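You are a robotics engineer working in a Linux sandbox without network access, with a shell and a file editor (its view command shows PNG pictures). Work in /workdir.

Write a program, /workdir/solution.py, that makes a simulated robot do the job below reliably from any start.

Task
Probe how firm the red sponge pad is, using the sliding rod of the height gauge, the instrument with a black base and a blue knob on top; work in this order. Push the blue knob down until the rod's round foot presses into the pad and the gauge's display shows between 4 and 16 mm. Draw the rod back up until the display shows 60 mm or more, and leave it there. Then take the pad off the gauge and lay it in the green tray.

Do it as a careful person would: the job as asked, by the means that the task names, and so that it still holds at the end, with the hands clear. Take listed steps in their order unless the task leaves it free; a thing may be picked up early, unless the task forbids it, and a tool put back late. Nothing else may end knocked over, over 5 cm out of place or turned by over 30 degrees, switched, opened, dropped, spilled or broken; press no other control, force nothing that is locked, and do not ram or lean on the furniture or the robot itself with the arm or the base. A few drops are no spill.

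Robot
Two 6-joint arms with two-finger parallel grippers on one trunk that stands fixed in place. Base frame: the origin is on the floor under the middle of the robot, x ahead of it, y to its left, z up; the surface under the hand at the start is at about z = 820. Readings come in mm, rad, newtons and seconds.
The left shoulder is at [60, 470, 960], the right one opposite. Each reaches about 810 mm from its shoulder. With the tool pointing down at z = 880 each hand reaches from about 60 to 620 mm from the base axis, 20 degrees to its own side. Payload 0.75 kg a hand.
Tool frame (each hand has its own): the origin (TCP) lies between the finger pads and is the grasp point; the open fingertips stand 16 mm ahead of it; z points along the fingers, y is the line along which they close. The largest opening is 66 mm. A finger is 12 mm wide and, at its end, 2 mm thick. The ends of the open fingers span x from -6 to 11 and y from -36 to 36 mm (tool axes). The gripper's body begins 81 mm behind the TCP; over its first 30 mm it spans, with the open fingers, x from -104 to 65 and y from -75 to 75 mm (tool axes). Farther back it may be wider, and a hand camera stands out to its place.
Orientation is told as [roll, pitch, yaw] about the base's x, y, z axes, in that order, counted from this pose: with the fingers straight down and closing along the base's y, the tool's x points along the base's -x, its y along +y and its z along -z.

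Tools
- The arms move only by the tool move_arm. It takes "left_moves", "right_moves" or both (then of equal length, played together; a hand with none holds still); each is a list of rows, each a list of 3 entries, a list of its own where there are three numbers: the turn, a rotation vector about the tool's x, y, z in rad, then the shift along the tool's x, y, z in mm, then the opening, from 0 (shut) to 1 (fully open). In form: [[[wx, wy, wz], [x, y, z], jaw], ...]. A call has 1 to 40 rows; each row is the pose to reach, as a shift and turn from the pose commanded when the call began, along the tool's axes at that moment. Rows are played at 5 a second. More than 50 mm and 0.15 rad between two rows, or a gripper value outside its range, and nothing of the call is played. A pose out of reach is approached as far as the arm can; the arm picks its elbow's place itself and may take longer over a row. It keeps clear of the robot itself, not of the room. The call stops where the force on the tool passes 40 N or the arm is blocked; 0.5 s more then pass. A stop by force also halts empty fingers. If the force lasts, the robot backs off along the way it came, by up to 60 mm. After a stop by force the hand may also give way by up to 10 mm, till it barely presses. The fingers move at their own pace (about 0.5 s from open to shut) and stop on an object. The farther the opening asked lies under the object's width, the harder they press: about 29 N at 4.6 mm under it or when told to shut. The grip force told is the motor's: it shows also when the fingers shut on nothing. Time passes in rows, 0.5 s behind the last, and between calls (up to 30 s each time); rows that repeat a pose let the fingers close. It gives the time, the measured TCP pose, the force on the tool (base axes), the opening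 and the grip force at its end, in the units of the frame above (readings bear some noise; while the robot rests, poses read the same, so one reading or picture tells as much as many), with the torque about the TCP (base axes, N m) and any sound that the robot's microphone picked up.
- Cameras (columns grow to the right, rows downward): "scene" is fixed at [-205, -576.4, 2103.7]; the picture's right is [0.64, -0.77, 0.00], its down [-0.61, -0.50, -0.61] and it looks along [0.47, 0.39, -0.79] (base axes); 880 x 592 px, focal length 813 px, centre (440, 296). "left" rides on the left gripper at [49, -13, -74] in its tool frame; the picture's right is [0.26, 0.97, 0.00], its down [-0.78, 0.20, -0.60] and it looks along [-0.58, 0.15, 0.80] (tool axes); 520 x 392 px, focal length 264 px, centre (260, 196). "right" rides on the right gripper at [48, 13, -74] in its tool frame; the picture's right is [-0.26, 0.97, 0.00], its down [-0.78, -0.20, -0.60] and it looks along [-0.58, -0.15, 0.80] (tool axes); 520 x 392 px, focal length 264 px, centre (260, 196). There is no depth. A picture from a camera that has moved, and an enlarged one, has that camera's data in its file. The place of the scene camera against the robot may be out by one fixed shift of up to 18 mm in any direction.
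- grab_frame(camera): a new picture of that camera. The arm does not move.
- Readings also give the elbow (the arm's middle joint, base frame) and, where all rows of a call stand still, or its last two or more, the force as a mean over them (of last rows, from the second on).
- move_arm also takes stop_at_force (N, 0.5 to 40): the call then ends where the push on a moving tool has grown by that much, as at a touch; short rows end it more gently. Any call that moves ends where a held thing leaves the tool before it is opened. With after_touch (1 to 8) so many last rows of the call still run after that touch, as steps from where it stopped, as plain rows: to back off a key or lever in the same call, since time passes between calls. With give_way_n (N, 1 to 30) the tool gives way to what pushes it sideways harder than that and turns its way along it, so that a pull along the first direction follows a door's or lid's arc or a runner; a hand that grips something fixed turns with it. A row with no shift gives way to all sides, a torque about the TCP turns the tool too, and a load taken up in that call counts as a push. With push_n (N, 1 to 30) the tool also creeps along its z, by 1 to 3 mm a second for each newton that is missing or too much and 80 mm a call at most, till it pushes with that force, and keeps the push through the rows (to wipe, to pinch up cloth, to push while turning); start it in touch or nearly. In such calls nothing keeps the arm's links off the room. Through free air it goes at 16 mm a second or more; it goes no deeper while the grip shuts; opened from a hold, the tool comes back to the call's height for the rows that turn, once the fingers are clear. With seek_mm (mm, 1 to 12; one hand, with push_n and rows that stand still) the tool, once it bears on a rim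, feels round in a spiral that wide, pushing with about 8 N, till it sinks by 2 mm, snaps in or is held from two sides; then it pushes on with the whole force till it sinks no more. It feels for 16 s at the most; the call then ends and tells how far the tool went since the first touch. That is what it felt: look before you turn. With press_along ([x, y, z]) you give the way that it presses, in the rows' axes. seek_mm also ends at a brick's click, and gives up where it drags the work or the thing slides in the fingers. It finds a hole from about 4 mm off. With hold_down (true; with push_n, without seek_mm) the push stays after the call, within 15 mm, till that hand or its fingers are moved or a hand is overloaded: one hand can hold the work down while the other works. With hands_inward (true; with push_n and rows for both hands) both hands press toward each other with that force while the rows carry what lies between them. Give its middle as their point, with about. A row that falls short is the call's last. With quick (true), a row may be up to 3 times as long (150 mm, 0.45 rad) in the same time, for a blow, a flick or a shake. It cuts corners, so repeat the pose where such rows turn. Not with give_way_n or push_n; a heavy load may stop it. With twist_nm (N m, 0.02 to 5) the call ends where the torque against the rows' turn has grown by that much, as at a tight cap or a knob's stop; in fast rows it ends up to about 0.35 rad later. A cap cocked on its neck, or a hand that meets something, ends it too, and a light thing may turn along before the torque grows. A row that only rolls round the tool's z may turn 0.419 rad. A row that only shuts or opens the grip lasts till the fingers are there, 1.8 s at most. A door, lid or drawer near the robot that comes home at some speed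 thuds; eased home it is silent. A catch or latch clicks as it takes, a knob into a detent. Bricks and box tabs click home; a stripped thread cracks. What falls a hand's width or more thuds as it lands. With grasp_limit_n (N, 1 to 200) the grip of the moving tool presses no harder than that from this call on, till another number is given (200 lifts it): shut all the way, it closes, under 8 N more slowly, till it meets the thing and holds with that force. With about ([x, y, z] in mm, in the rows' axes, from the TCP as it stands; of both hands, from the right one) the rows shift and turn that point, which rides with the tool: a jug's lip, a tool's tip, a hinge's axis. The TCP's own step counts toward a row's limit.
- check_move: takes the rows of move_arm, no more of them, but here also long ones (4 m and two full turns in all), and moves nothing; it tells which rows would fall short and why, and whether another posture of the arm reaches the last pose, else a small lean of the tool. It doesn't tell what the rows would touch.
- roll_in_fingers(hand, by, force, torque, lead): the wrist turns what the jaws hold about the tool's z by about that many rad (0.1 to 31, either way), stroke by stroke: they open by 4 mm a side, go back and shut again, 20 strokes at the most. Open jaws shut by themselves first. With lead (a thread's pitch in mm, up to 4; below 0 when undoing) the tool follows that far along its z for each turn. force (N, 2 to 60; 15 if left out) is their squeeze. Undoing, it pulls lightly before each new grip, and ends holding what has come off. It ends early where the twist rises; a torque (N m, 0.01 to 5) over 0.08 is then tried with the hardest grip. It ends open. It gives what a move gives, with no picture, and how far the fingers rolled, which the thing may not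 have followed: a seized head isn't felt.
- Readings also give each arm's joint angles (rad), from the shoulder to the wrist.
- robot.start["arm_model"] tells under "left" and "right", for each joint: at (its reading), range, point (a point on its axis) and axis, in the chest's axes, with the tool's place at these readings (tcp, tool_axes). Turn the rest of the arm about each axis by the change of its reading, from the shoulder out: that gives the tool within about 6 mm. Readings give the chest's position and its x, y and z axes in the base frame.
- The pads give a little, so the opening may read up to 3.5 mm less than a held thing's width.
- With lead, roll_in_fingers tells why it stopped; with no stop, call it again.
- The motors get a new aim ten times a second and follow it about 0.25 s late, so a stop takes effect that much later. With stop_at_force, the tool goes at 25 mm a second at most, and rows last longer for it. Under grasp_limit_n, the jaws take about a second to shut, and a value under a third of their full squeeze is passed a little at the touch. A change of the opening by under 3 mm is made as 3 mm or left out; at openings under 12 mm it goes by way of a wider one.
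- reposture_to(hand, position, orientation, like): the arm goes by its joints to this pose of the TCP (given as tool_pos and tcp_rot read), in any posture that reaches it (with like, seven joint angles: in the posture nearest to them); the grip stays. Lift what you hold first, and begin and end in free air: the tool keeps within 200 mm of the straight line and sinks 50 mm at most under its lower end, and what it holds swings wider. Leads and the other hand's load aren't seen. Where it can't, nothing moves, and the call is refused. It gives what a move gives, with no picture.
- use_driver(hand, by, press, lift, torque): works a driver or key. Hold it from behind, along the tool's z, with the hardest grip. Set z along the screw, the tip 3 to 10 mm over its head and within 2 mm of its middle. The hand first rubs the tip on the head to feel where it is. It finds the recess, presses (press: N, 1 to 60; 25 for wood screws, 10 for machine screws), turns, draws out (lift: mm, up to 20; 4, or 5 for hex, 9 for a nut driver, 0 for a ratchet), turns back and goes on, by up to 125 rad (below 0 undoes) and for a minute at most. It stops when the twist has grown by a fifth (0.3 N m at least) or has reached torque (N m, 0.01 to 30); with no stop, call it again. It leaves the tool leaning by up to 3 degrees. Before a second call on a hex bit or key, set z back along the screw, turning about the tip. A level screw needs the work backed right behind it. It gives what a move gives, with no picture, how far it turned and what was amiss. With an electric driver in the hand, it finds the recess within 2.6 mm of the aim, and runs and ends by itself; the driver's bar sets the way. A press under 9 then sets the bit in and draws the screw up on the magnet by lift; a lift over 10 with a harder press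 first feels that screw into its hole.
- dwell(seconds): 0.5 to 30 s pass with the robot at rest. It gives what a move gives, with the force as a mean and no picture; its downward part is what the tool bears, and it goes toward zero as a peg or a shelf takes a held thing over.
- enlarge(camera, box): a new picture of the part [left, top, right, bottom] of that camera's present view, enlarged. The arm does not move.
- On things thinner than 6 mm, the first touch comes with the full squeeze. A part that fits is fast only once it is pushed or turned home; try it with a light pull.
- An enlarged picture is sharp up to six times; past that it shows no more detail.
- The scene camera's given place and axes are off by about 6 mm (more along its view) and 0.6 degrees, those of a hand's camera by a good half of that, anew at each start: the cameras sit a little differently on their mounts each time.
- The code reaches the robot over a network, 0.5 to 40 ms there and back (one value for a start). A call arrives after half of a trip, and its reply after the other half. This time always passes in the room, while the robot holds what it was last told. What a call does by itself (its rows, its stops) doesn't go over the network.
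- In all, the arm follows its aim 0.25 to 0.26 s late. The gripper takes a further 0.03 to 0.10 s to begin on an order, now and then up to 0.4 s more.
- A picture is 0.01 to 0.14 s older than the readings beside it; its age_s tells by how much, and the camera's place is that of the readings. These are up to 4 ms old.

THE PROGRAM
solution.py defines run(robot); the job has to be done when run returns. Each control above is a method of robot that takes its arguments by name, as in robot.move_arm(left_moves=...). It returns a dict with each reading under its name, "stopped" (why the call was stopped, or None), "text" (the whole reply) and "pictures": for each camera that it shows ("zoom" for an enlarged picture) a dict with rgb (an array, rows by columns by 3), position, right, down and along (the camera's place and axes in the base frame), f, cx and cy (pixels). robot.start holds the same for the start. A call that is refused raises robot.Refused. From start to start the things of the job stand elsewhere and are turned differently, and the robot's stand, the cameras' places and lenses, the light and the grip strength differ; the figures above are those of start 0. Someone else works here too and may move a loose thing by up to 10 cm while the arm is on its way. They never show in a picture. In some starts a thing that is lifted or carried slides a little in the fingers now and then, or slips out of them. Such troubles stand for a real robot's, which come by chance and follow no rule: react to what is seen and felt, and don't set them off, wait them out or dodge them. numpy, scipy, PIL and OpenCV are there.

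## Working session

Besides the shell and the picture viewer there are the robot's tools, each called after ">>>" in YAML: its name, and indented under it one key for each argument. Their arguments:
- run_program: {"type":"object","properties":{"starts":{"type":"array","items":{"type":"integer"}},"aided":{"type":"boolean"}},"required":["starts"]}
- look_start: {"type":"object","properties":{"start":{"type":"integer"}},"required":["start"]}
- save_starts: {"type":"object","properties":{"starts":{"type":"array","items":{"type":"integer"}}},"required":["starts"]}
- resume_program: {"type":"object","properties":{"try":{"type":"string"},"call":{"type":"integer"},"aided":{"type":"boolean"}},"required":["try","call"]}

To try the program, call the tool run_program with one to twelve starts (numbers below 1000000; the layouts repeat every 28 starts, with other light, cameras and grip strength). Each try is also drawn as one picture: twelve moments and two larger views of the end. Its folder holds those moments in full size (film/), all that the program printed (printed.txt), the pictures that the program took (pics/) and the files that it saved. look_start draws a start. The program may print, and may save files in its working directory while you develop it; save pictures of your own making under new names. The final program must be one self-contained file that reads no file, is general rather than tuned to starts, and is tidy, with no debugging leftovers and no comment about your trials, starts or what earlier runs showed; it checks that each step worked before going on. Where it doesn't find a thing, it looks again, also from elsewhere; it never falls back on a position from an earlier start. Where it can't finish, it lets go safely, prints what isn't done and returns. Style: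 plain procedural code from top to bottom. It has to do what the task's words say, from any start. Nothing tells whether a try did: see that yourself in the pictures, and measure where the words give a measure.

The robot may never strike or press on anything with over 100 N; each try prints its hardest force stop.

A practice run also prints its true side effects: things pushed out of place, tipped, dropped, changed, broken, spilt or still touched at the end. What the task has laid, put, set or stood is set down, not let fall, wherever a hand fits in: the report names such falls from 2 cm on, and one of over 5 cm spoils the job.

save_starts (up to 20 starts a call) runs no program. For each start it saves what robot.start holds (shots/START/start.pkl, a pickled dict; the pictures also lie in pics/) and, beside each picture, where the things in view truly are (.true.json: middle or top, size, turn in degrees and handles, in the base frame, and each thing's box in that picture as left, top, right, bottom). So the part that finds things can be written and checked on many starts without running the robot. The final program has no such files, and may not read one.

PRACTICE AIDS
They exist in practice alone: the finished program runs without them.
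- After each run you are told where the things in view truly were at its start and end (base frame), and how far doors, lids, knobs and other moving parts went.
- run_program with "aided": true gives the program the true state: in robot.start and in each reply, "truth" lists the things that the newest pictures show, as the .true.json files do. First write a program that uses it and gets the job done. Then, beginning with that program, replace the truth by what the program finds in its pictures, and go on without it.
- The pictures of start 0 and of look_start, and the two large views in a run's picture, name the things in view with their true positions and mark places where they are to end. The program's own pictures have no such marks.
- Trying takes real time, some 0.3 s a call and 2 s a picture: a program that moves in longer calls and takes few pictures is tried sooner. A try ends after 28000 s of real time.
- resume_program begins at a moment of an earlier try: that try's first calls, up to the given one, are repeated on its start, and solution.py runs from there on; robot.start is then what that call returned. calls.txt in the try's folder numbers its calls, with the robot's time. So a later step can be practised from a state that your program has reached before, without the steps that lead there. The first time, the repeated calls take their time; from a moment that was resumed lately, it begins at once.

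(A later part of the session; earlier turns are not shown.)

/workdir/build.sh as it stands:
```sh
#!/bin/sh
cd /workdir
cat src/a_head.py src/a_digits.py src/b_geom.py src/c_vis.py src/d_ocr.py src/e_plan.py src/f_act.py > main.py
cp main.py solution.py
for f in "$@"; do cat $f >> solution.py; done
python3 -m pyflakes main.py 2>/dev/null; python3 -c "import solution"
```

>>> resume_program:
  try: "049_start649601"
  call: 119

```text
start 649601: the program ran to its end; ended at 119 s after 2 calls; force stops 1, the hardest at 40 N; side effects: scourer is still touched; picture: runs/052_start649601/film.png
truly, at the start (base frame, mm): gauge plunger middle [533.0, -210.0, 1026.0], slid to 1.3 (shut 0.0, open 70.0); scouring pad middle [513.0, -210.0, 868.0]; green tray top [357.0, 209.0, 823.0], turned -8.0 degrees; green tray middle [357.0, 209.0, 840.0], turned -8.0 degrees
truly, at the end (base frame, mm): gauge plunger middle [533.0, -209.0, 1024.0], slid to 3.1 (shut 0.0, open 70.0); scouring pad middle [387.0, 213.0, 840.0]; green tray top [354.0, 212.0, 823.0], turned -7.0 degrees; green tray middle [354.0, 212.0, 840.0], turned -7.0 degrees; round table power switch middle [581.0, 102.0, 872.0], turned to 0.0 degrees (shut 0.0, open 90.0); round table index button middle [581.0, 41.0, 865.0], slid to -0.0 (shut 0.0, open 4.0); steel flange middle [637.0, 325.0, 891.0], turned -90.0 degrees; stud middle [638.0, -80.0, 831.0], turned 175.0 degrees; small round table middle [765.0, 325.0, 882.0], turned to -0.0 degrees (shut 0.0, open 360.0); stud middle [661.0, -75.0, 840.0], turned -87.0 degrees; stud middle [653.0, -80.0, 831.0], turned -5.0 degrees; steel cup middle [660.0, -80.0, 845.0], turned -90.0 degrees; stud middle [649.0, -89.0,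 841.0], turned 88.0 degrees; stud middle [667.0, -80.0, 831.0], turned 175.0 degrees
truly, parts that move: gauge plunger slides from 0 (shut) to 70 (open) mm: 1.3 at the start, 1.3 to 56.7 on the way, 3.1 at the end; round table index button slides from 0 (shut) to 4 (open) mm: -0 at the start, -0 to -0 on the way, -0 at the end; round table power switch turns from 0 (shut) to 90 (open) degrees: 0 at the start, 0 to 0 on the way, 0 at the end; scale power button slides from 0 (shut) to 4 (open) mm: -0 at the start, -0 to -0 on the way, -0 at the end; small round table turns from 0 (shut) to 360 (open) degrees: -0 at the start, -0 to -0 on the way, -0 at the end
time: 118.7
left_tool_pos: [355.5, 234.0, 850.2]
left_tcp_rot: [0.021, -0.405, -0.171]
left_wrist_force: [-0.3, 0.9, -10.3]
left_torque: [-0.23, -0.14, -0.13]
left_grip_width: 33.4
left_grasp_force: 1.3
left_joint angles: [0.806, 0.15, 0.0, 2.215, -0.529, 0.52, 1.066]
left_elbow: [132.0, 395.1, 1248.1]
right_tool_pos: [294.8, -474.5, 1163.0]
right_tcp_rot: [0.014, -0.003, 0.0]
right_wrist_force: [-0.3, 0.9, -0.6]
right_torque: [0.02, -0.04, 0.03]
right_grip_width: 66.0
right_grasp_force: 0.1
right_joint angles: [-0.031, -0.354, 0.0, 1.583, 0.014, 1.911, -0.028]
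right_elbow: [11.9, -469.0, 1261.9]
left joints allow a turn about the tool's z of: [4.014, -1.92]
chest position: [0.0, 0.1, 960.0]
chest axes: [[1.0, 0.0, 0.0], [0.0, 1.0, 0.0], [0.0, 0.0, 1.0]]
stops so far: 1, the hardest at 40 N
{'stopped': None, 'time': 118.7, 'left_tool_pos': [355.5, 234.0, 850.2], 'left_tcp_rot': [0.021, -0.405, -0.171], 'left_wrist_force': [-0.3, 0.9, -10.3], 'left_torque': [-0.23, -0.14, -0.13], 'left_grip_width': 33.4, 'left_grasp_force': 1.3, 'left_joint angles': [0.806, 0.15, 0.0, 2.215, -0.529, 0.52, 1.066], 'left_elbow': [132.0, 395.1, 1248.1]}
```

>>> resume_program:
  try: "049_start649601"
  call: 115

```text
start 649601: the program ran to its end; ended at 116 s after 2 calls; force stops 1, the hardest at 40 N; side effects: pass tray is still touched; scourer is still touched; picture: runs/053_start649601/film.png
truly, at the start (base frame, mm): gauge plunger middle [533.0, -210.0, 1026.0], slid to 1.3 (shut 0.0, open 70.0); scouring pad middle [513.0, -210.0, 868.0]; green tray top [357.0, 209.0, 823.0], turned -8.0 degrees; green tray middle [357.0, 209.0, 840.0], turned -8.0 degrees
truly, at the end (base frame, mm): gauge plunger middle [533.0, -209.0, 1024.0], slid to 3.1 (shut 0.0, open 70.0); scouring pad middle [392.0, 208.0, 834.0]; green tray top [357.0, 209.0, 823.0], turned -8.0 degrees; green tray middle [357.0, 209.0, 840.0], turned -8.0 degrees; round table power switch middle [581.0, 102.0, 872.0], turned to 0.0 degrees (shut 0.0, open 90.0); round table index button middle [581.0, 41.0, 865.0], slid to -0.0 (shut 0.0, open 4.0); steel flange middle [637.0, 325.0, 891.0], turned -90.0 degrees; stud middle [638.0, -80.0, 831.0], turned 175.0 degrees; small round table middle [765.0, 325.0, 882.0], turned to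 -0.0 degrees (shut 0.0, open 360.0); stud middle [661.0, -75.0, 840.0], turned -87.0 degrees; stud middle [653.0, -80.0, 831.0], turned -5.0 degrees; steel cup middle [660.0, -80.0, 845.0], turned -90.0 degrees; stud middle [649.0, -89.0, 841.0], turned 88.0 degrees; stud middle [667.0, -80.0, 831.0], turned 175.0 degrees
truly, parts that move: gauge plunger slides from 0 (shut) to 70 (open) mm: 1.3 at the start, 1.3 to 56.7 on the way, 3.1 at the end; round table index button slides from 0 (shut) to 4 (open) mm: -0 at the start, -0 to -0 on the way, -0 at the end; round table power switch turns from 0 (shut) to 90 (open) degrees: 0 at the start, 0 to 0 on the way, 0 at the end; scale power button slides from 0 (shut) to 4 (open) mm: -0 at the start, -0 to -0 on the way, -0 at the end; small round table turns from 0 (shut) to 360 (open) degrees: -0 at the start, -0 to -0 on the way, -0 at the end
time: 115.8
left_tool_pos: [361.3, 228.9, 842.6]
left_tcp_rot: [-0.003, -0.434, -0.157]
left_wrist_force: [1.6, -1.5, 7.5]
left_mean force: [1.56, -1.8, 6.77]
left_torque: [0.25, 0.18, 0.23]
left_grip_width: 33.4
left_grasp_force: 2.2
left_joint angles: [0.805, 0.18, 0.0, 2.218, -0.602, 0.459, 1.152]
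left_elbow: [137.9, 389.1, 1245.1]
right_tool_pos: [294.9, -474.5, 1162.9]
right_tcp_rot: [0.014, -0.003, 0.0]
right_wrist_force: [0.0, -0.3, -0.4]
right_mean force: [-0.53, -0.25, -0.29]
right_torque: [-0.02, -0.02, 0.03]
right_grip_width: 66.0
right_grasp_force: 0.1
right_joint angles: [-0.031, -0.354, 0.0, 1.583, 0.014, 1.911, -0.028]
right_elbow: [11.8, -469.1, 1262.0]
left joints allow a turn about the tool's z of: [4.189, -1.92]
chest position: [0.0, 0.1, 960.0]
chest axes: [[1.0, 0.0, 0.0], [0.0, 1.0, 0.0], [0.0, 0.0, 1.0]]
stops so far: 1, the hardest at 40 N
{'stopped': None, 'time': 115.8, 'left_tool_pos': [361.3, 228.9, 842.6], 'left_tcp_rot': [-0.003, -0.434, -0.157], 'left_wrist_force': [1.6, -1.5, 7.5], 'left_mean force': [1.56, -1.8, 6.77], 'left_torque': [0.25, 0.18, 0.23], 'left_grip_width': 33.4, 'left_grasp_force': 2.2, 'left_joint angles': [0.805, 0.18, 0.0, 2.218, -0.602, 0.459, 1.152], 'left_elbow': [137.9, 389.1, 1245.1]}
```

```bash
cd /workdir && cat > solution.py <<'EOF'
def run(robot):
    s = robot.start
    print('\n'.join(l for l in s['text'].split('\n') if not l.startswith(('right_', 'chest', 'left_elbow'))))
    robot.grab_frame(camera='left')
EOF
```

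```text
(no output)
```

>>> resume_program:
  try: "049_start649601"
  call: 86

```text
start 649601: the program ran to its end; ended at 83 s after 1 calls; force stops 1, the hardest at 40 N; side effects: scourer is still touched; picture: runs/054_start649601/film.png
truly, at the start (base frame, mm): gauge plunger middle [533.0, -210.0, 1026.0], slid to 1.3 (shut 0.0, open 70.0); scouring pad middle [513.0, -210.0, 868.0]; green tray top [357.0, 209.0, 823.0], turned -8.0 degrees; green tray middle [357.0, 209.0, 840.0], turned -8.0 degrees
truly, at the end (base frame, mm): gauge plunger middle [533.0, -209.0, 1024.0], slid to 3.1 (shut 0.0, open 70.0); scouring pad middle [393.0, -60.0, 829.0]; green tray top [357.0, 209.0, 823.0], turned -8.0 degrees; round table index button middle [581.0, 41.0, 865.0], slid to -0.0 (shut 0.0, open 4.0); green tray middle [357.0, 209.0, 840.0], turned -8.0 degrees; round table power switch middle [581.0, 102.0, 872.0], turned to 0.0 degrees (shut 0.0, open 90.0); height gauge middle [560.0, -209.0, 960.0], turned -90.0 degrees; stud middle [638.0, -80.0, 831.0], turned 175.0 degrees; stud middle [653.0, -80.0, 831.0], turned -5.0 degrees; stud middle [649.0, -89.0, 841.0], turned 88.0 degrees; stud middle [661.0, -75.0, 840.0], turned -87.0 degrees; steel cup middle [660.0, -80.0, 845.0], turned -90.0 degrees; stud middle [667.0, -80.0, 831.0], turned 175.0 degrees; stud middle [682.0, -80.0, 831.0], turned -5.0 degrees; stud middle [705.0, -166.0, 827.0], turned 120.0 degrees; stud middle [740.0, -218.0, 827.0], turned -170.0 degrees
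truly, parts that move: gauge plunger slides from 0 (shut) to 70 (open) mm: 1.3 at the start, 1.3 to 56.7 on the way, 3.1 at the end; round table index button slides from 0 (shut) to 4 (open) mm: -0 at the start, -0 to -0 on the way, -0 at the end; round table power switch turns from 0 (shut) to 90 (open) degrees: 0 at the start, 0 to 0 on the way, 0 at the end
time: 83.4
left_tool_pos: [364.6, -34.6, 838.3]
left_tcp_rot: [0.065, -0.448, -0.321]
left_wrist_force: [-6.0, 15.4, -1.4]
left_mean force: [-4.4, 6.11, 12.39]
left_torque: [-0.27, -0.15, -0.12]
left_grip_width: 31.0
left_grasp_force: 2.4
left_joint angles: [1.15, 0.798, 0.0, 1.145, -0.45, 0.983, 1.054]
left joints allow a turn about the tool's z of: [4.014, -1.92]
stops so far: 1, the hardest at 40 N
stopped in row 1 (left hand): the force on the tool passed its limit at 40 N (the readings are from after the stop); the commanded pose is now the measured one
```

>>> resume_program:
  try: "049_start649601"
  call: 85

```text
start 649601: the program ran to its end; ended at 83 s after 1 calls; force stops 0; side effects: scourer is still touched; picture: runs/055_start649601/film.png
truly, at the start (base frame, mm): gauge plunger middle [533.0, -210.0, 1026.0], slid to 1.3 (shut 0.0, open 70.0); scouring pad middle [513.0, -210.0, 868.0]; green tray top [357.0, 209.0, 823.0], turned -8.0 degrees; green tray middle [357.0, 209.0, 840.0], turned -8.0 degrees
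truly, at the end (base frame, mm): gauge plunger middle [533.0, -209.0, 1024.0], slid to 3.1 (shut 0.0, open 70.0); scouring pad middle [389.0, -61.0, 828.0]; green tray top [357.0, 209.0, 823.0], turned -8.0 degrees; round table index button middle [581.0, 41.0, 865.0], slid to -0.0 (shut 0.0, open 4.0); green tray middle [357.0, 209.0, 840.0], turned -8.0 degrees; round table power switch middle [581.0, 102.0, 872.0], turned to 0.0 degrees (shut 0.0, open 90.0); height gauge middle [560.0, -209.0, 960.0], turned -90.0 degrees; stud middle [638.0, -80.0, 831.0], turned 175.0 degrees; stud middle [653.0, -80.0, 831.0], turned -5.0 degrees; stud middle [649.0, -89.0, 841.0], turned 88.0 degrees; stud middle [661.0, -75.0, 840.0], turned -87.0 degrees; steel cup middle [660.0, -80.0, 845.0], turned -90.0 degrees; stud middle [667.0, -80.0, 831.0], turned 175.0 degrees; stud middle [682.0, -80.0, 831.0], turned -5.0 degrees; stud middle [705.0, -166.0, 827.0], turned 120.0 degrees; stud middle [740.0, -218.0, 827.0], turned -170.0 degrees
truly, parts that move: gauge plunger slides from 0 (shut) to 70 (open) mm: 1.3 at the start, 1.3 to 56.7 on the way, 3.1 at the end; round table index button slides from 0 (shut) to 4 (open) mm: -0 at the start, -0 to -0 on the way, -0 at the end; round table power switch turns from 0 (shut) to 90 (open) degrees: 0 at the start, 0 to 0 on the way, 0 at the end
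time: 82.7
left_tool_pos: [363.5, -36.3, 838.4]
left_tcp_rot: [0.061, -0.45, -0.326]
left_wrist_force: [-4.2, 5.9, 11.6]
left_mean force: [-4.8, 6.73, 11.69]
left_torque: [0.51, 0.23, 0.36]
left_grip_width: 48.4
left_grasp_force: 4.2
left_joint angles: [1.154, 0.799, 0.0, 1.141, -0.449, 0.981, 1.052]
left joints allow a turn about the tool's z of: [4.014, -1.92]
```

>>> resume_program:
  try: "049_start649601"
  call: 84

```text
start 649601: the program ran to its end; ended at 81 s after 1 calls; force stops 0; side effects: scourer is still touched; picture: runs/056_start649601/film.png
truly, at the start (base frame, mm): gauge plunger middle [533.0, -210.0, 1026.0], slid to 1.3 (shut 0.0, open 70.0); scouring pad middle [513.0, -210.0, 868.0]; green tray top [357.0, 209.0, 823.0], turned -8.0 degrees; green tray middle [357.0, 209.0, 840.0], turned -8.0 degrees
truly, at the end (base frame, mm): gauge plunger middle [533.0, -209.0, 1024.0], slid to 3.1 (shut 0.0, open 70.0); scouring pad middle [387.0, -62.0, 828.0]; green tray top [357.0, 209.0, 823.0], turned -8.0 degrees; round table index button middle [581.0, 41.0, 865.0], slid to -0.0 (shut 0.0, open 4.0); green tray middle [357.0, 209.0, 840.0], turned -8.0 degrees; round table power switch middle [581.0, 102.0, 872.0], turned to 0.0 degrees (shut 0.0, open 90.0); height gauge middle [560.0, -209.0, 960.0], turned -90.0 degrees; stud middle [638.0, -80.0, 831.0], turned 175.0 degrees; stud middle [653.0, -80.0, 831.0], turned -5.0 degrees; stud middle [649.0, -89.0, 841.0], turned 88.0 degrees; stud middle [661.0, -75.0, 840.0], turned -87.0 degrees; steel cup middle [660.0, -80.0, 845.0], turned -90.0 degrees; stud middle [667.0, -80.0, 831.0], turned 175.0 degrees; stud middle [682.0, -80.0, 831.0], turned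 -5.0 degrees; stud middle [705.0, -166.0, 827.0], turned 120.0 degrees; stud middle [740.0, -218.0, 827.0], turned -170.0 degrees
truly, parts that move: gauge plunger slides from 0 (shut) to 70 (open) mm: 1.3 at the start, 1.3 to 56.7 on the way, 3.1 at the end; round table index button slides from 0 (shut) to 4 (open) mm: -0 at the start, -0 to -0 on the way, -0 at the end; round table power switch turns from 0 (shut) to 90 (open) degrees: 0 at the start, 0 to 0 on the way, 0 at the end
time: 81.2
left_tool_pos: [362.1, -37.2, 838.6]
left_tcp_rot: [0.058, -0.448, -0.323]
left_wrist_force: [-7.0, 11.5, 10.1]
left_mean force: [-7.03, 12.99, 5.77]
left_torque: [0.53, 0.24, 0.36]
left_grip_width: 66.0
left_grasp_force: 0.1
left_joint angles: [1.155, 0.798, 0.0, 1.141, -0.445, 0.981, 1.052]
left joints allow a turn about the tool's z of: [4.014, -1.92]
```

```bash
cd /workdir && ./build.sh && cmp solution.py dev/clean_049.py && echo same
```

```text
same
```

View /workdir/runs/049_start571222/film.png

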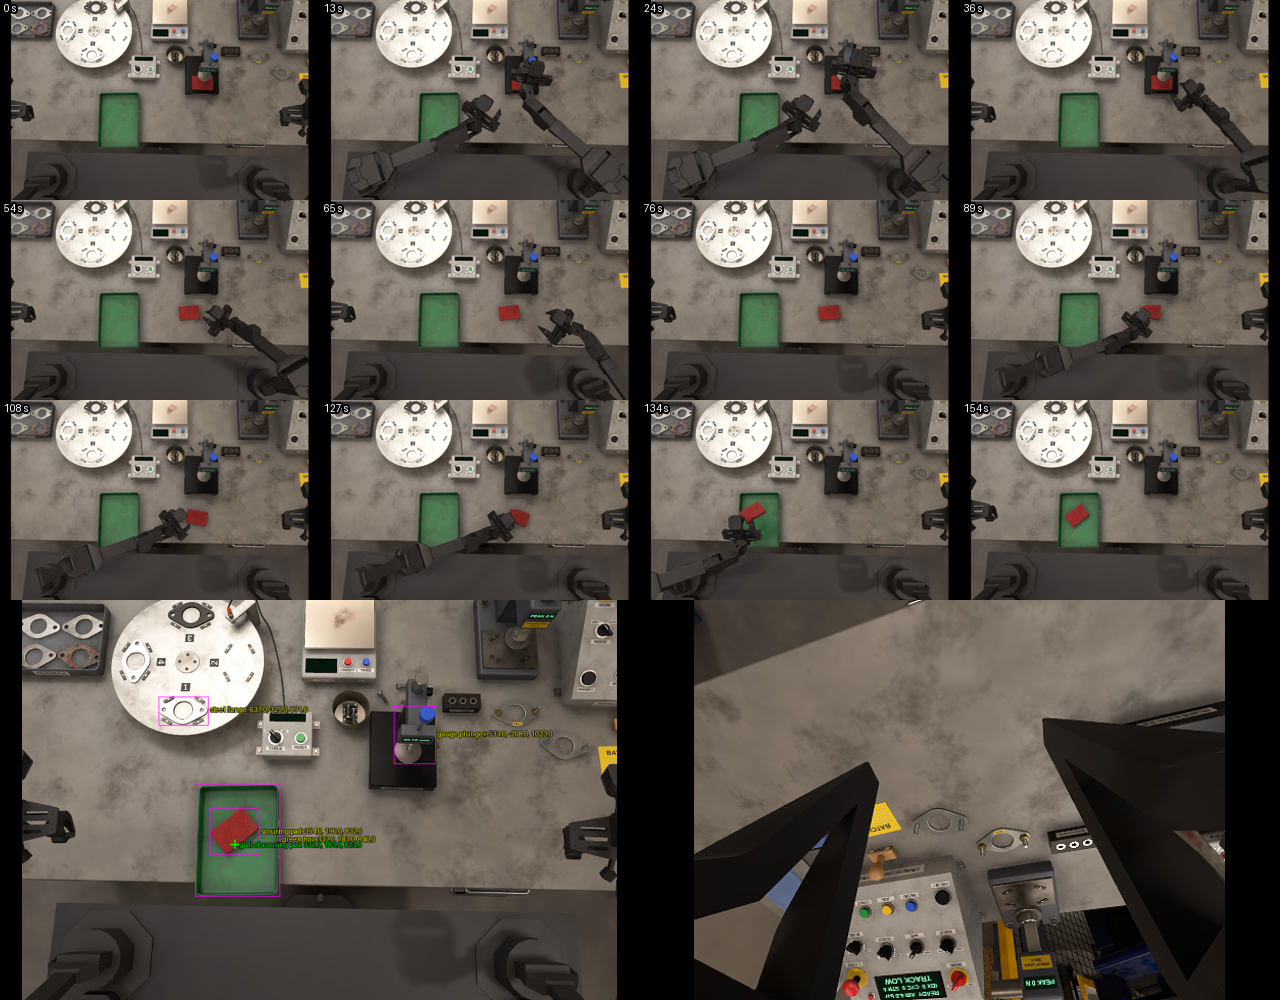

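View /workdir/runs/049_start604825/film.png

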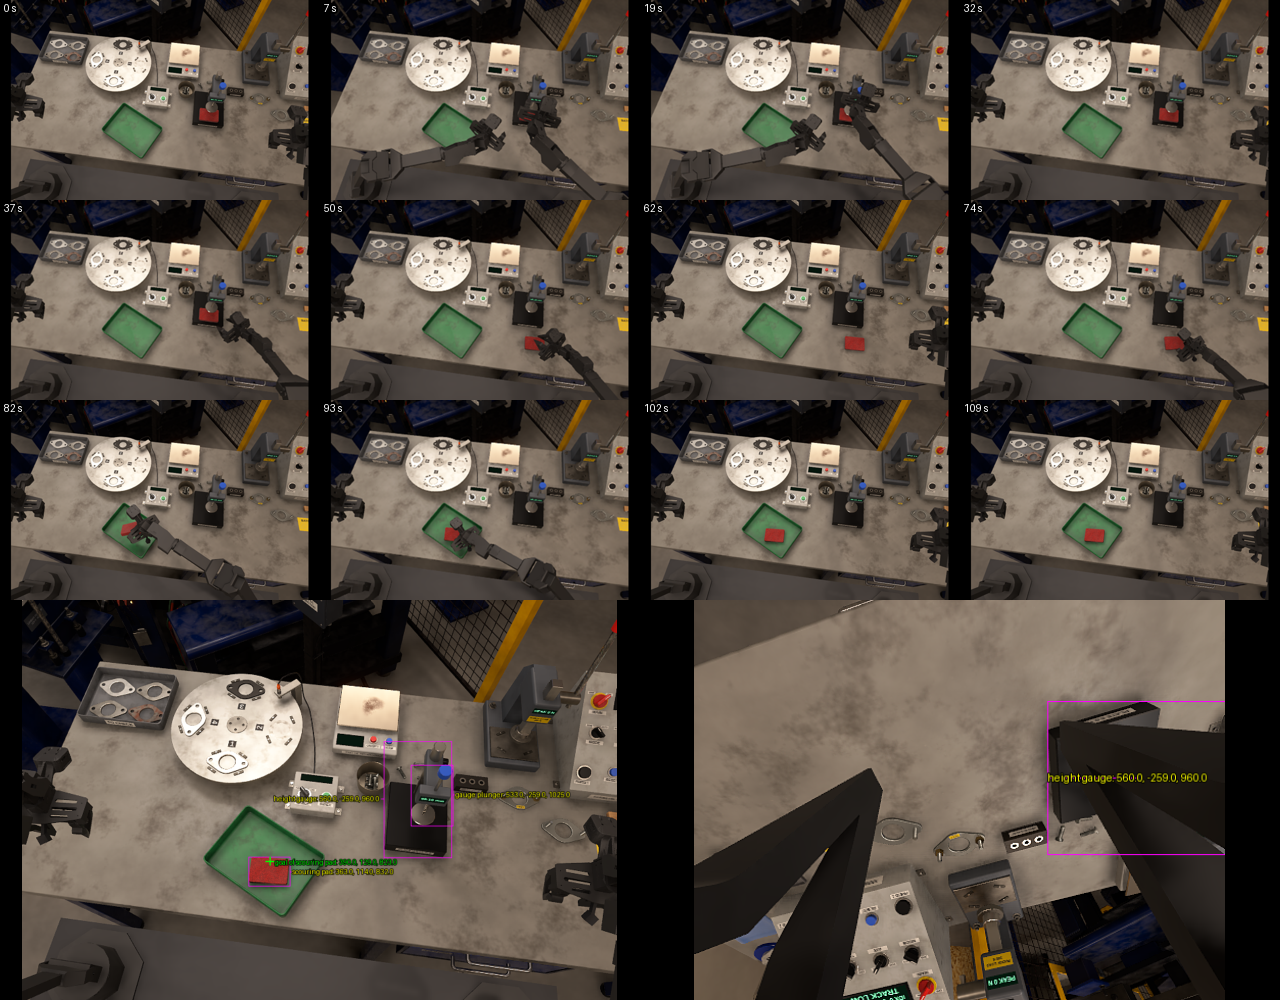

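>>> run_program:
  starts: [683204,694405,705606,716807,728008,739209,750410,761611,772812,784013,795214,806415]
  aided: false

```text
start 683204: the program ran to its end; ended at 88 s after 84 calls; force stops 0; side effects: none; picture: runs/057_start683204/film.png
truly, at the start (base frame, mm): gauge plunger middle [533.0, -210.0, 1026.0], slid to 1.3 (shut 0.0, open 70.0); scouring pad middle [513.0, -210.0, 868.0]; green tray top [411.0, 120.0, 823.0], turned -94.0 degrees
truly, at the end (base frame, mm): gauge plunger middle [533.0, -210.0, 1024.0], slid to 3.7 (shut 0.0, open 70.0); scouring pad middle [407.0, 170.0, 832.0]; green tray top [411.0, 120.0, 823.0], turned -94.0 degrees; steel flange middle [637.0, 325.0, 891.0], turned -90.0 degrees
truly, parts that move: gauge plunger slides from 0 (shut) to 70 (open) mm: 1.3 at the start, 1.3 to 57.2 on the way, 3.7 at the end; round table index button slides from 0 (shut) to 4 (open) mm: -0 at the start, -0 to -0 on the way, -0 at the end; round table power switch turns from 0 (shut) to 90 (open) degrees: 0 at the start, 0 to 0 on the way, 0 at the end; small round table turns from 0 (shut) to 360 (open) degrees: -0 at the start, -0 to -0 on the way, -0 at the end
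Rod pressed down: the display shows 12.8 mm.
The rod is up: the display shows 66.3 mm.
The pad lies in the tray.
The rod is up: the display shows 66.3 mm.
Done.

start 694405: the program ran to its end; ended at 81 s after 80 calls; force stops 0; side effects: none; picture: runs/057_start694405/film.png
truly, at the start (base frame, mm): gauge plunger middle [533.0, -210.0, 1026.0], slid to 1.3 (shut 0.0, open 70.0); scouring pad middle [513.0, -210.0, 868.0]; green tray top [373.0, 121.0, 823.0], turned -23.0 degrees
truly, at the end (base frame, mm): gauge plunger middle [533.0, -209.0, 1023.0], slid to 4.5 (shut 0.0, open 70.0); scouring pad middle [336.0, 160.0, 832.0]; green tray top [373.0, 120.0, 823.0], turned -23.0 degrees; steel flange middle [637.0, 325.0, 891.0], turned -90.0 degrees
truly, parts that move: gauge plunger slides from 0 (shut) to 70 (open) mm: 1.3 at the start, 1.3 to 56.8 on the way, 4.5 at the end; round table index button slides from 0 (shut) to 4 (open) mm: -0 at the start, -0 to -0 on the way, -0 at the end; round table power switch turns from 0 (shut) to 90 (open) degrees: 0 at the start, 0 to 0 on the way, 0 at the end
Rod pressed down: the display shows 13.3 mm.
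The rod is up: the display shows 65.5 mm.
The pad lies in the tray.
The rod is up: the display shows 65.5 mm.
Done.

start 705606: the program ran to its end; ended at 77 s after 74 calls; force stops 0; side effects: none; picture: runs/057_start705606/film.png
truly, at the start (base frame, mm): gauge plunger middle [533.0, -260.0, 1026.0], slid to 1.3 (shut 0.0, open 70.0); scouring pad middle [513.0, -260.0, 868.0]; green tray top [324.0, 99.0, 823.0], turned -75.0 degrees; height gauge middle [560.0, -260.0, 960.0], turned -90.0 degrees
truly, at the end (base frame, mm): gauge plunger middle [533.0, -260.0, 1024.0], slid to 3.2 (shut 0.0, open 70.0); scouring pad middle [323.0, 126.0, 832.0]; green tray top [324.0, 99.0, 823.0], turned -75.0 degrees; height gauge middle [560.0, -260.0, 960.0], turned -90.0 degrees
truly, parts that move: gauge plunger slides from 0 (shut) to 70 (open) mm: 1.3 at the start, 1.3 to 56.6 on the way, 3.2 at the end; round table index button slides from 0 (shut) to 4 (open) mm: -0 at the start, -0 to -0 on the way, -0 at the end; round table power switch turns from 0 (shut) to 90 (open) degrees: 0 at the start, 0 to 0 on the way, 0 at the end
Rod pressed down: the display shows 13.4 mm.
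The rod is up: the display shows 66.8 mm.
The pad lies in the tray.
The rod is up: the display shows 66.8 mm.
Done.

start 716807: the program ran to its end; ended at 78 s after 77 calls; force stops 0; side effects: none; picture: runs/057_start716807/film.png
truly, at the start (base frame, mm): gauge plunger middle [533.0, -260.0, 1026.0], slid to 1.3 (shut 0.0, open 70.0); scouring pad middle [513.0, -260.0, 868.0]; green tray top [368.0, 33.0, 823.0], turned -14.0 degrees; height gauge middle [560.0, -260.0, 960.0], turned -90.0 degrees
truly, at the end (base frame, mm): gauge plunger middle [533.0, -260.0, 1024.0], slid to 3.6 (shut 0.0, open 70.0); scouring pad middle [325.0, 40.0, 832.0]; green tray top [368.0, 34.0, 823.0], turned -14.0 degrees; height gauge middle [560.0, -260.0, 960.0], turned -90.0 degrees
truly, parts that move: gauge plunger slides from 0 (shut) to 70 (open) mm: 1.3 at the start, 1.3 to 56.8 on the way, 3.6 at the end; round table index button slides from 0 (shut) to 4 (open) mm: -0 at the start, -0 to -0 on the way, -0 at the end; round table power switch turns from 0 (shut) to 90 (open) degrees: 0 at the start, 0 to 0 on the way, 0 at the end
Rod pressed down: the display shows 13.2 mm.
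The rod is up: the display shows 66.4 mm.
The pad lies in the tray.
The rod is up: the display shows 66.4 mm.
Done.

start 728008: the program ran to its end; ended at 74 s after 73 calls; force stops 0; side effects: none; picture: runs/057_start728008/film.png
truly, at the start (base frame, mm): gauge plunger middle [583.0, -210.0, 1026.0], slid to 1.3 (shut 0.0, open 70.0); scouring pad middle [563.0, -210.0, 868.0]; green tray top [399.0, 48.0, 823.0], turned 139.0 degrees
truly, at the end (base frame, mm): gauge plunger middle [583.0, -210.0, 1021.0], slid to 6.2 (shut 0.0, open 70.0); scouring pad middle [387.0, 49.0, 832.0]; green tray top [399.0, 49.0, 823.0], turned 139.0 degrees
truly, parts that move: gauge plunger slides from 0 (shut) to 70 (open) mm: 1.3 at the start, 1.3 to 56.7 on the way, 6.2 at the end; round table index button slides from 0 (shut) to 4 (open) mm: -0 at the start, -0 to -0 on the way, -0 at the end; round table power switch turns from 0 (shut) to 90 (open) degrees: 0 at the start, 0 to 0 on the way, 0 at the end
Rod pressed down: the display shows 13.3 mm.
The rod is up: the display shows 63.8 mm.
The pad lies in the tray.
The rod is up: the display shows 63.8 mm.
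Done.

start 739209: the program ran to its end; ended at 77 s after 74 calls; force stops 0; side effects: none; picture: runs/057_start739209/film.png
truly, at the start (base frame, mm): gauge plunger middle [533.0, -210.0, 1026.0], slid to 1.3 (shut 0.0, open 70.0); scouring pad middle [513.0, -210.0, 868.0]; green tray top [386.0, 190.0, 823.0], turned 22.0 degrees; green tray middle [386.0, 190.0, 840.0], turned 22.0 degrees
truly, at the end (base frame, mm): gauge plunger middle [533.0, -210.0, 1021.0], slid to 6.0 (shut 0.0, open 70.0); scouring pad middle [336.0, 185.0, 832.0]; green tray top [387.0, 191.0, 823.0], turned 22.0 degrees; green tray middle [387.0, 191.0, 840.0], turned 22.0 degrees; steel flange middle [637.0, 325.0, 891.0], turned -90.0 degrees
truly, parts that move: gauge plunger slides from 0 (shut) to 70 (open) mm: 1.3 at the start, 1.3 to 57 on the way, 6 at the end; round table index button slides from 0 (shut) to 4 (open) mm: -0 at the start, -0 to -0 on the way, -0 at the end; round table power switch turns from 0 (shut) to 90 (open) degrees: 0 at the start, 0 to 0 on the way, 0 at the end
Rod pressed down: the display shows 13.0 mm.
The rod is up: the display shows 64.0 mm.
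The pad lies in the tray.
The rod is up: the display shows 64.0 mm.
Done.

start 750410: the program ran to its end; ended at 84 s after 80 calls; force stops 0; side effects: none; picture: runs/057_start750410/film.png
truly, at the start (base frame, mm): gauge plunger middle [533.0, -210.0, 1026.0], slid to 1.3 (shut 0.0, open 70.0); scouring pad middle [513.0, -210.0, 868.0]; green tray top [430.0, 202.0, 823.0], turned -108.0 degrees; green tray middle [430.0, 202.0, 840.0], turned -108.0 degrees
truly, at the end (base frame, mm): gauge plunger middle [533.0, -209.0, 1025.0], slid to 2.3 (shut 0.0, open 70.0); scouring pad middle [422.0, 185.0, 832.0]; green tray top [430.0, 202.0, 823.0], turned -108.0 degrees; green tray middle [430.0, 202.0, 840.0], turned -108.0 degrees; steel flange middle [637.0, 325.0, 891.0], turned -90.0 degrees
truly, parts that move: gauge plunger slides from 0 (shut) to 70 (open) mm: 1.3 at the start, 1.3 to 56.6 on the way, 2.3 at the end; round table index button slides from 0 (shut) to 4 (open) mm: -0 at the start, -0 to -0 on the way, -0 at the end; round table power switch turns from 0 (shut) to 90 (open) degrees: 0 at the start, 0 to 0 on the way, 0 at the end; small round table turns from 0 (shut) to 360 (open) degrees: -0 at the start, -0 to -0 on the way, -0 at the end; scale power button slides from 0 (shut) to 4 (open) mm: -0 at the start, -0 to -0 on the way, -0 at the end
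Rod pressed down: the display shows 13.4 mm.
The rod is up: the display shows 67.7 mm.
The pad lies in the tray.
The rod is up: the display shows 67.7 mm.
Done.

start 761611: the program ran to its end; ended at 79 s after 78 calls; force stops 0; side effects: none; picture: runs/057_start761611/film.png
truly, at the start (base frame, mm): gauge plunger middle [533.0, -210.0, 1026.0], slid to 1.3 (shut 0.0, open 70.0); scouring pad middle [513.0, -210.0, 868.0]; green tray top [379.0, 108.0, 823.0], turned 77.0 degrees
truly, at the end (base frame, mm): gauge plunger middle [533.0, -208.0, 1025.0], slid to 2.7 (shut 0.0, open 70.0); scouring pad middle [390.0, 131.0, 832.0]; green tray top [379.0, 108.0, 823.0], turned 77.0 degrees
truly, parts that move: gauge plunger slides from 0 (shut) to 70 (open) mm: 1.3 at the start, 1.3 to 57.6 on the way, 2.7 at the end; round table index button slides from 0 (shut) to 4 (open) mm: -0 at the start, -0 to -0 on the way, -0 at the end; round table power switch turns from 0 (shut) to 90 (open) degrees: 0 at the start, 0 to 0 on the way, 0 at the end; small round table turns from 0 (shut) to 360 (open) degrees: -0 at the start, -0 to -0 on the way, -0 at the end; scale power button slides from 0 (shut) to 4 (open) mm: -0 at the start, -0 to -0 on the way, -0 at the end
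Rod pressed down: the display shows 12.4 mm.
The rod is up: the display shows 67.3 mm.
The pad lies in the tray.
The rod is up: the display shows 67.3 mm.
Done.

start 772812: the program ran to its end; ended at 80 s after 77 calls; force stops 0; side effects: none; picture: runs/057_start772812/film.png
truly, at the start (base frame, mm): gauge plunger middle [583.0, -210.0, 1026.0], slid to 1.3 (shut 0.0, open 70.0); scouring pad middle [563.0, -210.0, 868.0]; green tray top [379.0, 144.0, 823.0], turned 84.0 degrees
truly, at the end (base frame, mm): gauge plunger middle [583.0, -209.0, 1024.0], slid to 3.0 (shut 0.0, open 70.0); scouring pad middle [378.0, 189.0, 832.0]; green tray top [379.0, 144.0, 823.0], turned 84.0 degrees
truly, parts that move: gauge plunger slides from 0 (shut) to 70 (open) mm: 1.3 at the start, 1.3 to 57 on the way, 3 at the end; round table index button slides from 0 (shut) to 4 (open) mm: -0 at the start, -0 to -0 on the way, -0 at the end; round table power switch turns from 0 (shut) to 90 (open) degrees: 0 at the start, 0 to 0 on the way, 0 at the end; scale tare button slides from 0 (shut) to 4 (open) mm: -0 at the start, -0 to -0 on the way, -0 at the end
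Rod pressed down: the display shows 13.0 mm.
The rod is up: the display shows 67.0 mm.
The pad lies in the tray.
The rod is up: the display shows 67.0 mm.
Done.

start 784013: the program ran to its end; ended at 162 s after 143 calls; force stops 0; side effects: none; picture: runs/057_start784013/film.png
truly, at the start (base frame, mm): gauge plunger middle [533.0, -210.0, 1026.0], slid to 1.3 (shut 0.0, open 70.0); scouring pad middle [513.0, -210.0, 868.0]; green tray top [332.0, 153.0, 823.0], turned -7.0 degrees
truly, at the end (base frame, mm): gauge plunger middle [533.0, -210.0, 1025.0], slid to 2.7 (shut 0.0, open 70.0); scouring pad middle [286.0, 159.0, 832.0]; green tray top [332.0, 156.0, 823.0], turned -7.0 degrees; green tray middle [332.0, 156.0, 840.0], turned -7.0 degrees; steel flange middle [637.0, 325.0, 891.0], turned -90.0 degrees
truly, parts that move: gauge plunger slides from 0 (shut) to 70 (open) mm: 1.3 at the start, 1.3 to 56.9 on the way, 2.7 at the end; round table index button slides from 0 (shut) to 4 (open) mm: -0 at the start, -0 to -0 on the way, -0 at the end; round table power switch turns from 0 (shut) to 90 (open) degrees: 0 at the start, 0 to 0 on the way, 0 at the end; small round table turns from 0 (shut) to 360 (open) degrees: -0 at the start, -0 to -0 on the way, -0 at the end
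Rod pressed down: the display shows 13.1 mm.
The rod is up: the display shows 67.3 mm.
Trying to lay the pad in the tray: the pad is not in the fingers.
The pad does not lie free and flat; pushing it clear.
The pad lies in the tray.
The rod is up: the display shows 67.3 mm.
Done.

start 795214: the program ran to its end; ended at 79 s after 78 calls; force stops 0; side effects: none; picture: runs/057_start795214/film.png
truly, at the start (base frame, mm): gauge plunger middle [533.0, -210.0, 1026.0], slid to 1.3 (shut 0.0, open 70.0); scouring pad middle [513.0, -210.0, 868.0]; green tray top [327.0, 26.0, 823.0], turned 103.0 degrees
truly, at the end (base frame, mm): gauge plunger middle [533.0, -208.0, 1022.0], slid to 5.2 (shut 0.0, open 70.0); scouring pad middle [323.0, 56.0, 832.0]; green tray top [327.0, 26.0, 823.0], turned 103.0 degrees; steel flange middle [637.0, 325.0, 891.0], turned -90.0 degrees
truly, parts that move: gauge plunger slides from 0 (shut) to 70 (open) mm: 1.3 at the start, 1.3 to 57 on the way, 5.2 at the end; round table index button slides from 0 (shut) to 4 (open) mm: -0 at the start, -0 to -0 on the way, -0 at the end; round table power switch turns from 0 (shut) to 90 (open) degrees: 0 at the start, 0 to 0 on the way, 0 at the end
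Rod pressed down: the display shows 13.0 mm.
The rod is up: the display shows 64.8 mm.
The pad lies in the tray.
The rod is up: the display shows 64.8 mm.
Done.

start 806415: the program ran to its end; ended at 92 s after 87 calls; force stops 0; side effects: none; picture: runs/057_start806415/film.png
truly, at the start (base frame, mm): gauge plunger middle [533.0, -210.0, 1026.0], slid to 1.3 (shut 0.0, open 70.0); scouring pad middle [513.0, -210.0, 868.0]; green tray top [335.0, 152.0, 823.0], turned -110.0 degrees
truly, at the end (base frame, mm): gauge plunger middle [533.0, -209.0, 1024.0], slid to 3.5 (shut 0.0, open 70.0); scouring pad middle [348.0, 196.0, 832.0]; green tray top [335.0, 152.0, 823.0], turned -110.0 degrees; steel flange middle [637.0, 325.0, 891.0], turned -90.0 degrees
truly, parts that move: gauge plunger slides from 0 (shut) to 70 (open) mm: 1.3 at the start, 1.3 to 57.3 on the way, 3.5 at the end; round table index button slides from 0 (shut) to 4 (open) mm: -0 at the start, -0 to -0 on the way, -0 at the end; round table power switch turns from 0 (shut) to 90 (open) degrees: 0 at the start, 0 to 0 on the way, 0 at the end; small round table turns from 0 (shut) to 360 (open) degrees: -0 at the start, -0 to -0 on the way, -0 at the end
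Rod pressed down: the display shows 12.7 mm.
The rod is up: the display shows 66.5 mm.
The pad lies in the tray.
The rod is up: the display shows 66.5 mm.
Done.
```

View /workdir/runs/057_start784013/film.png

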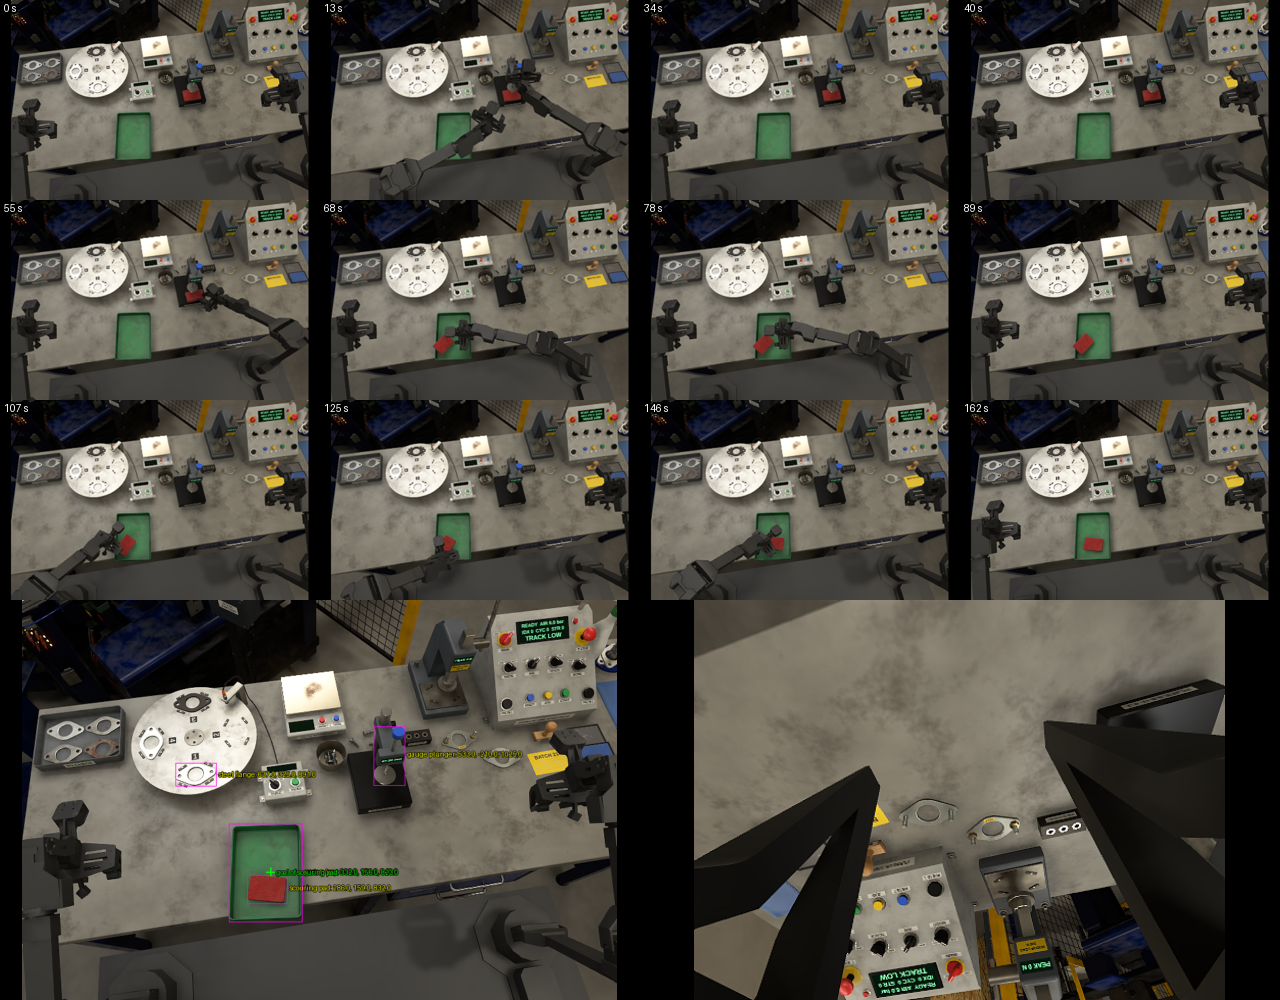

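```bash
cd /workdir && ls runs/057_start784013/pics | grep png | tr '\n' ' '; python - <<'EOF'
import cv2, glob, numpy as np
fs = sorted(glob.glob('runs/057_start784013/pics/*_scene.png'))[2:]
ims=[]
for f in fs:
    im=cv2.imread(f)[200:480,220:660].copy()
    cv2.putText(im,f.split('/')[-1],(5,20),0,0.6,(0,255,255),2); ims.append(im)
while len(ims)%3: ims.append(np.zeros_like(ims[0]))
cv2.imwrite('dev/m784.png',np.vstack([np.hstack(ims[i:i+3]) for i in range(0,len(ims),3)]))
EOF
```

```text
000_left.png 000_right.png 000_scene.png 001_scene.png 003_zoom.png 006_right.png 008_right.png 010_right.png 017_zoom.png 019_zoom.png 021_zoom.png 023_zoom.png 026_zoom.png 028_zoom.png 030_zoom.png 032_zoom.png 037_zoom.png 041_scene.png 044_right.png 047_scene.png 050_right.png 053_right.png 055_right.png 067_right.png 071_scene.png 072_right.png 091_scene.png 094_left.png 097_scene.png 124_scene.png 127_left.png 129_left.png 132_left.png 141_left.png 144_scene.png 145_left.png 162_scene.png 164_zoom.png 
```

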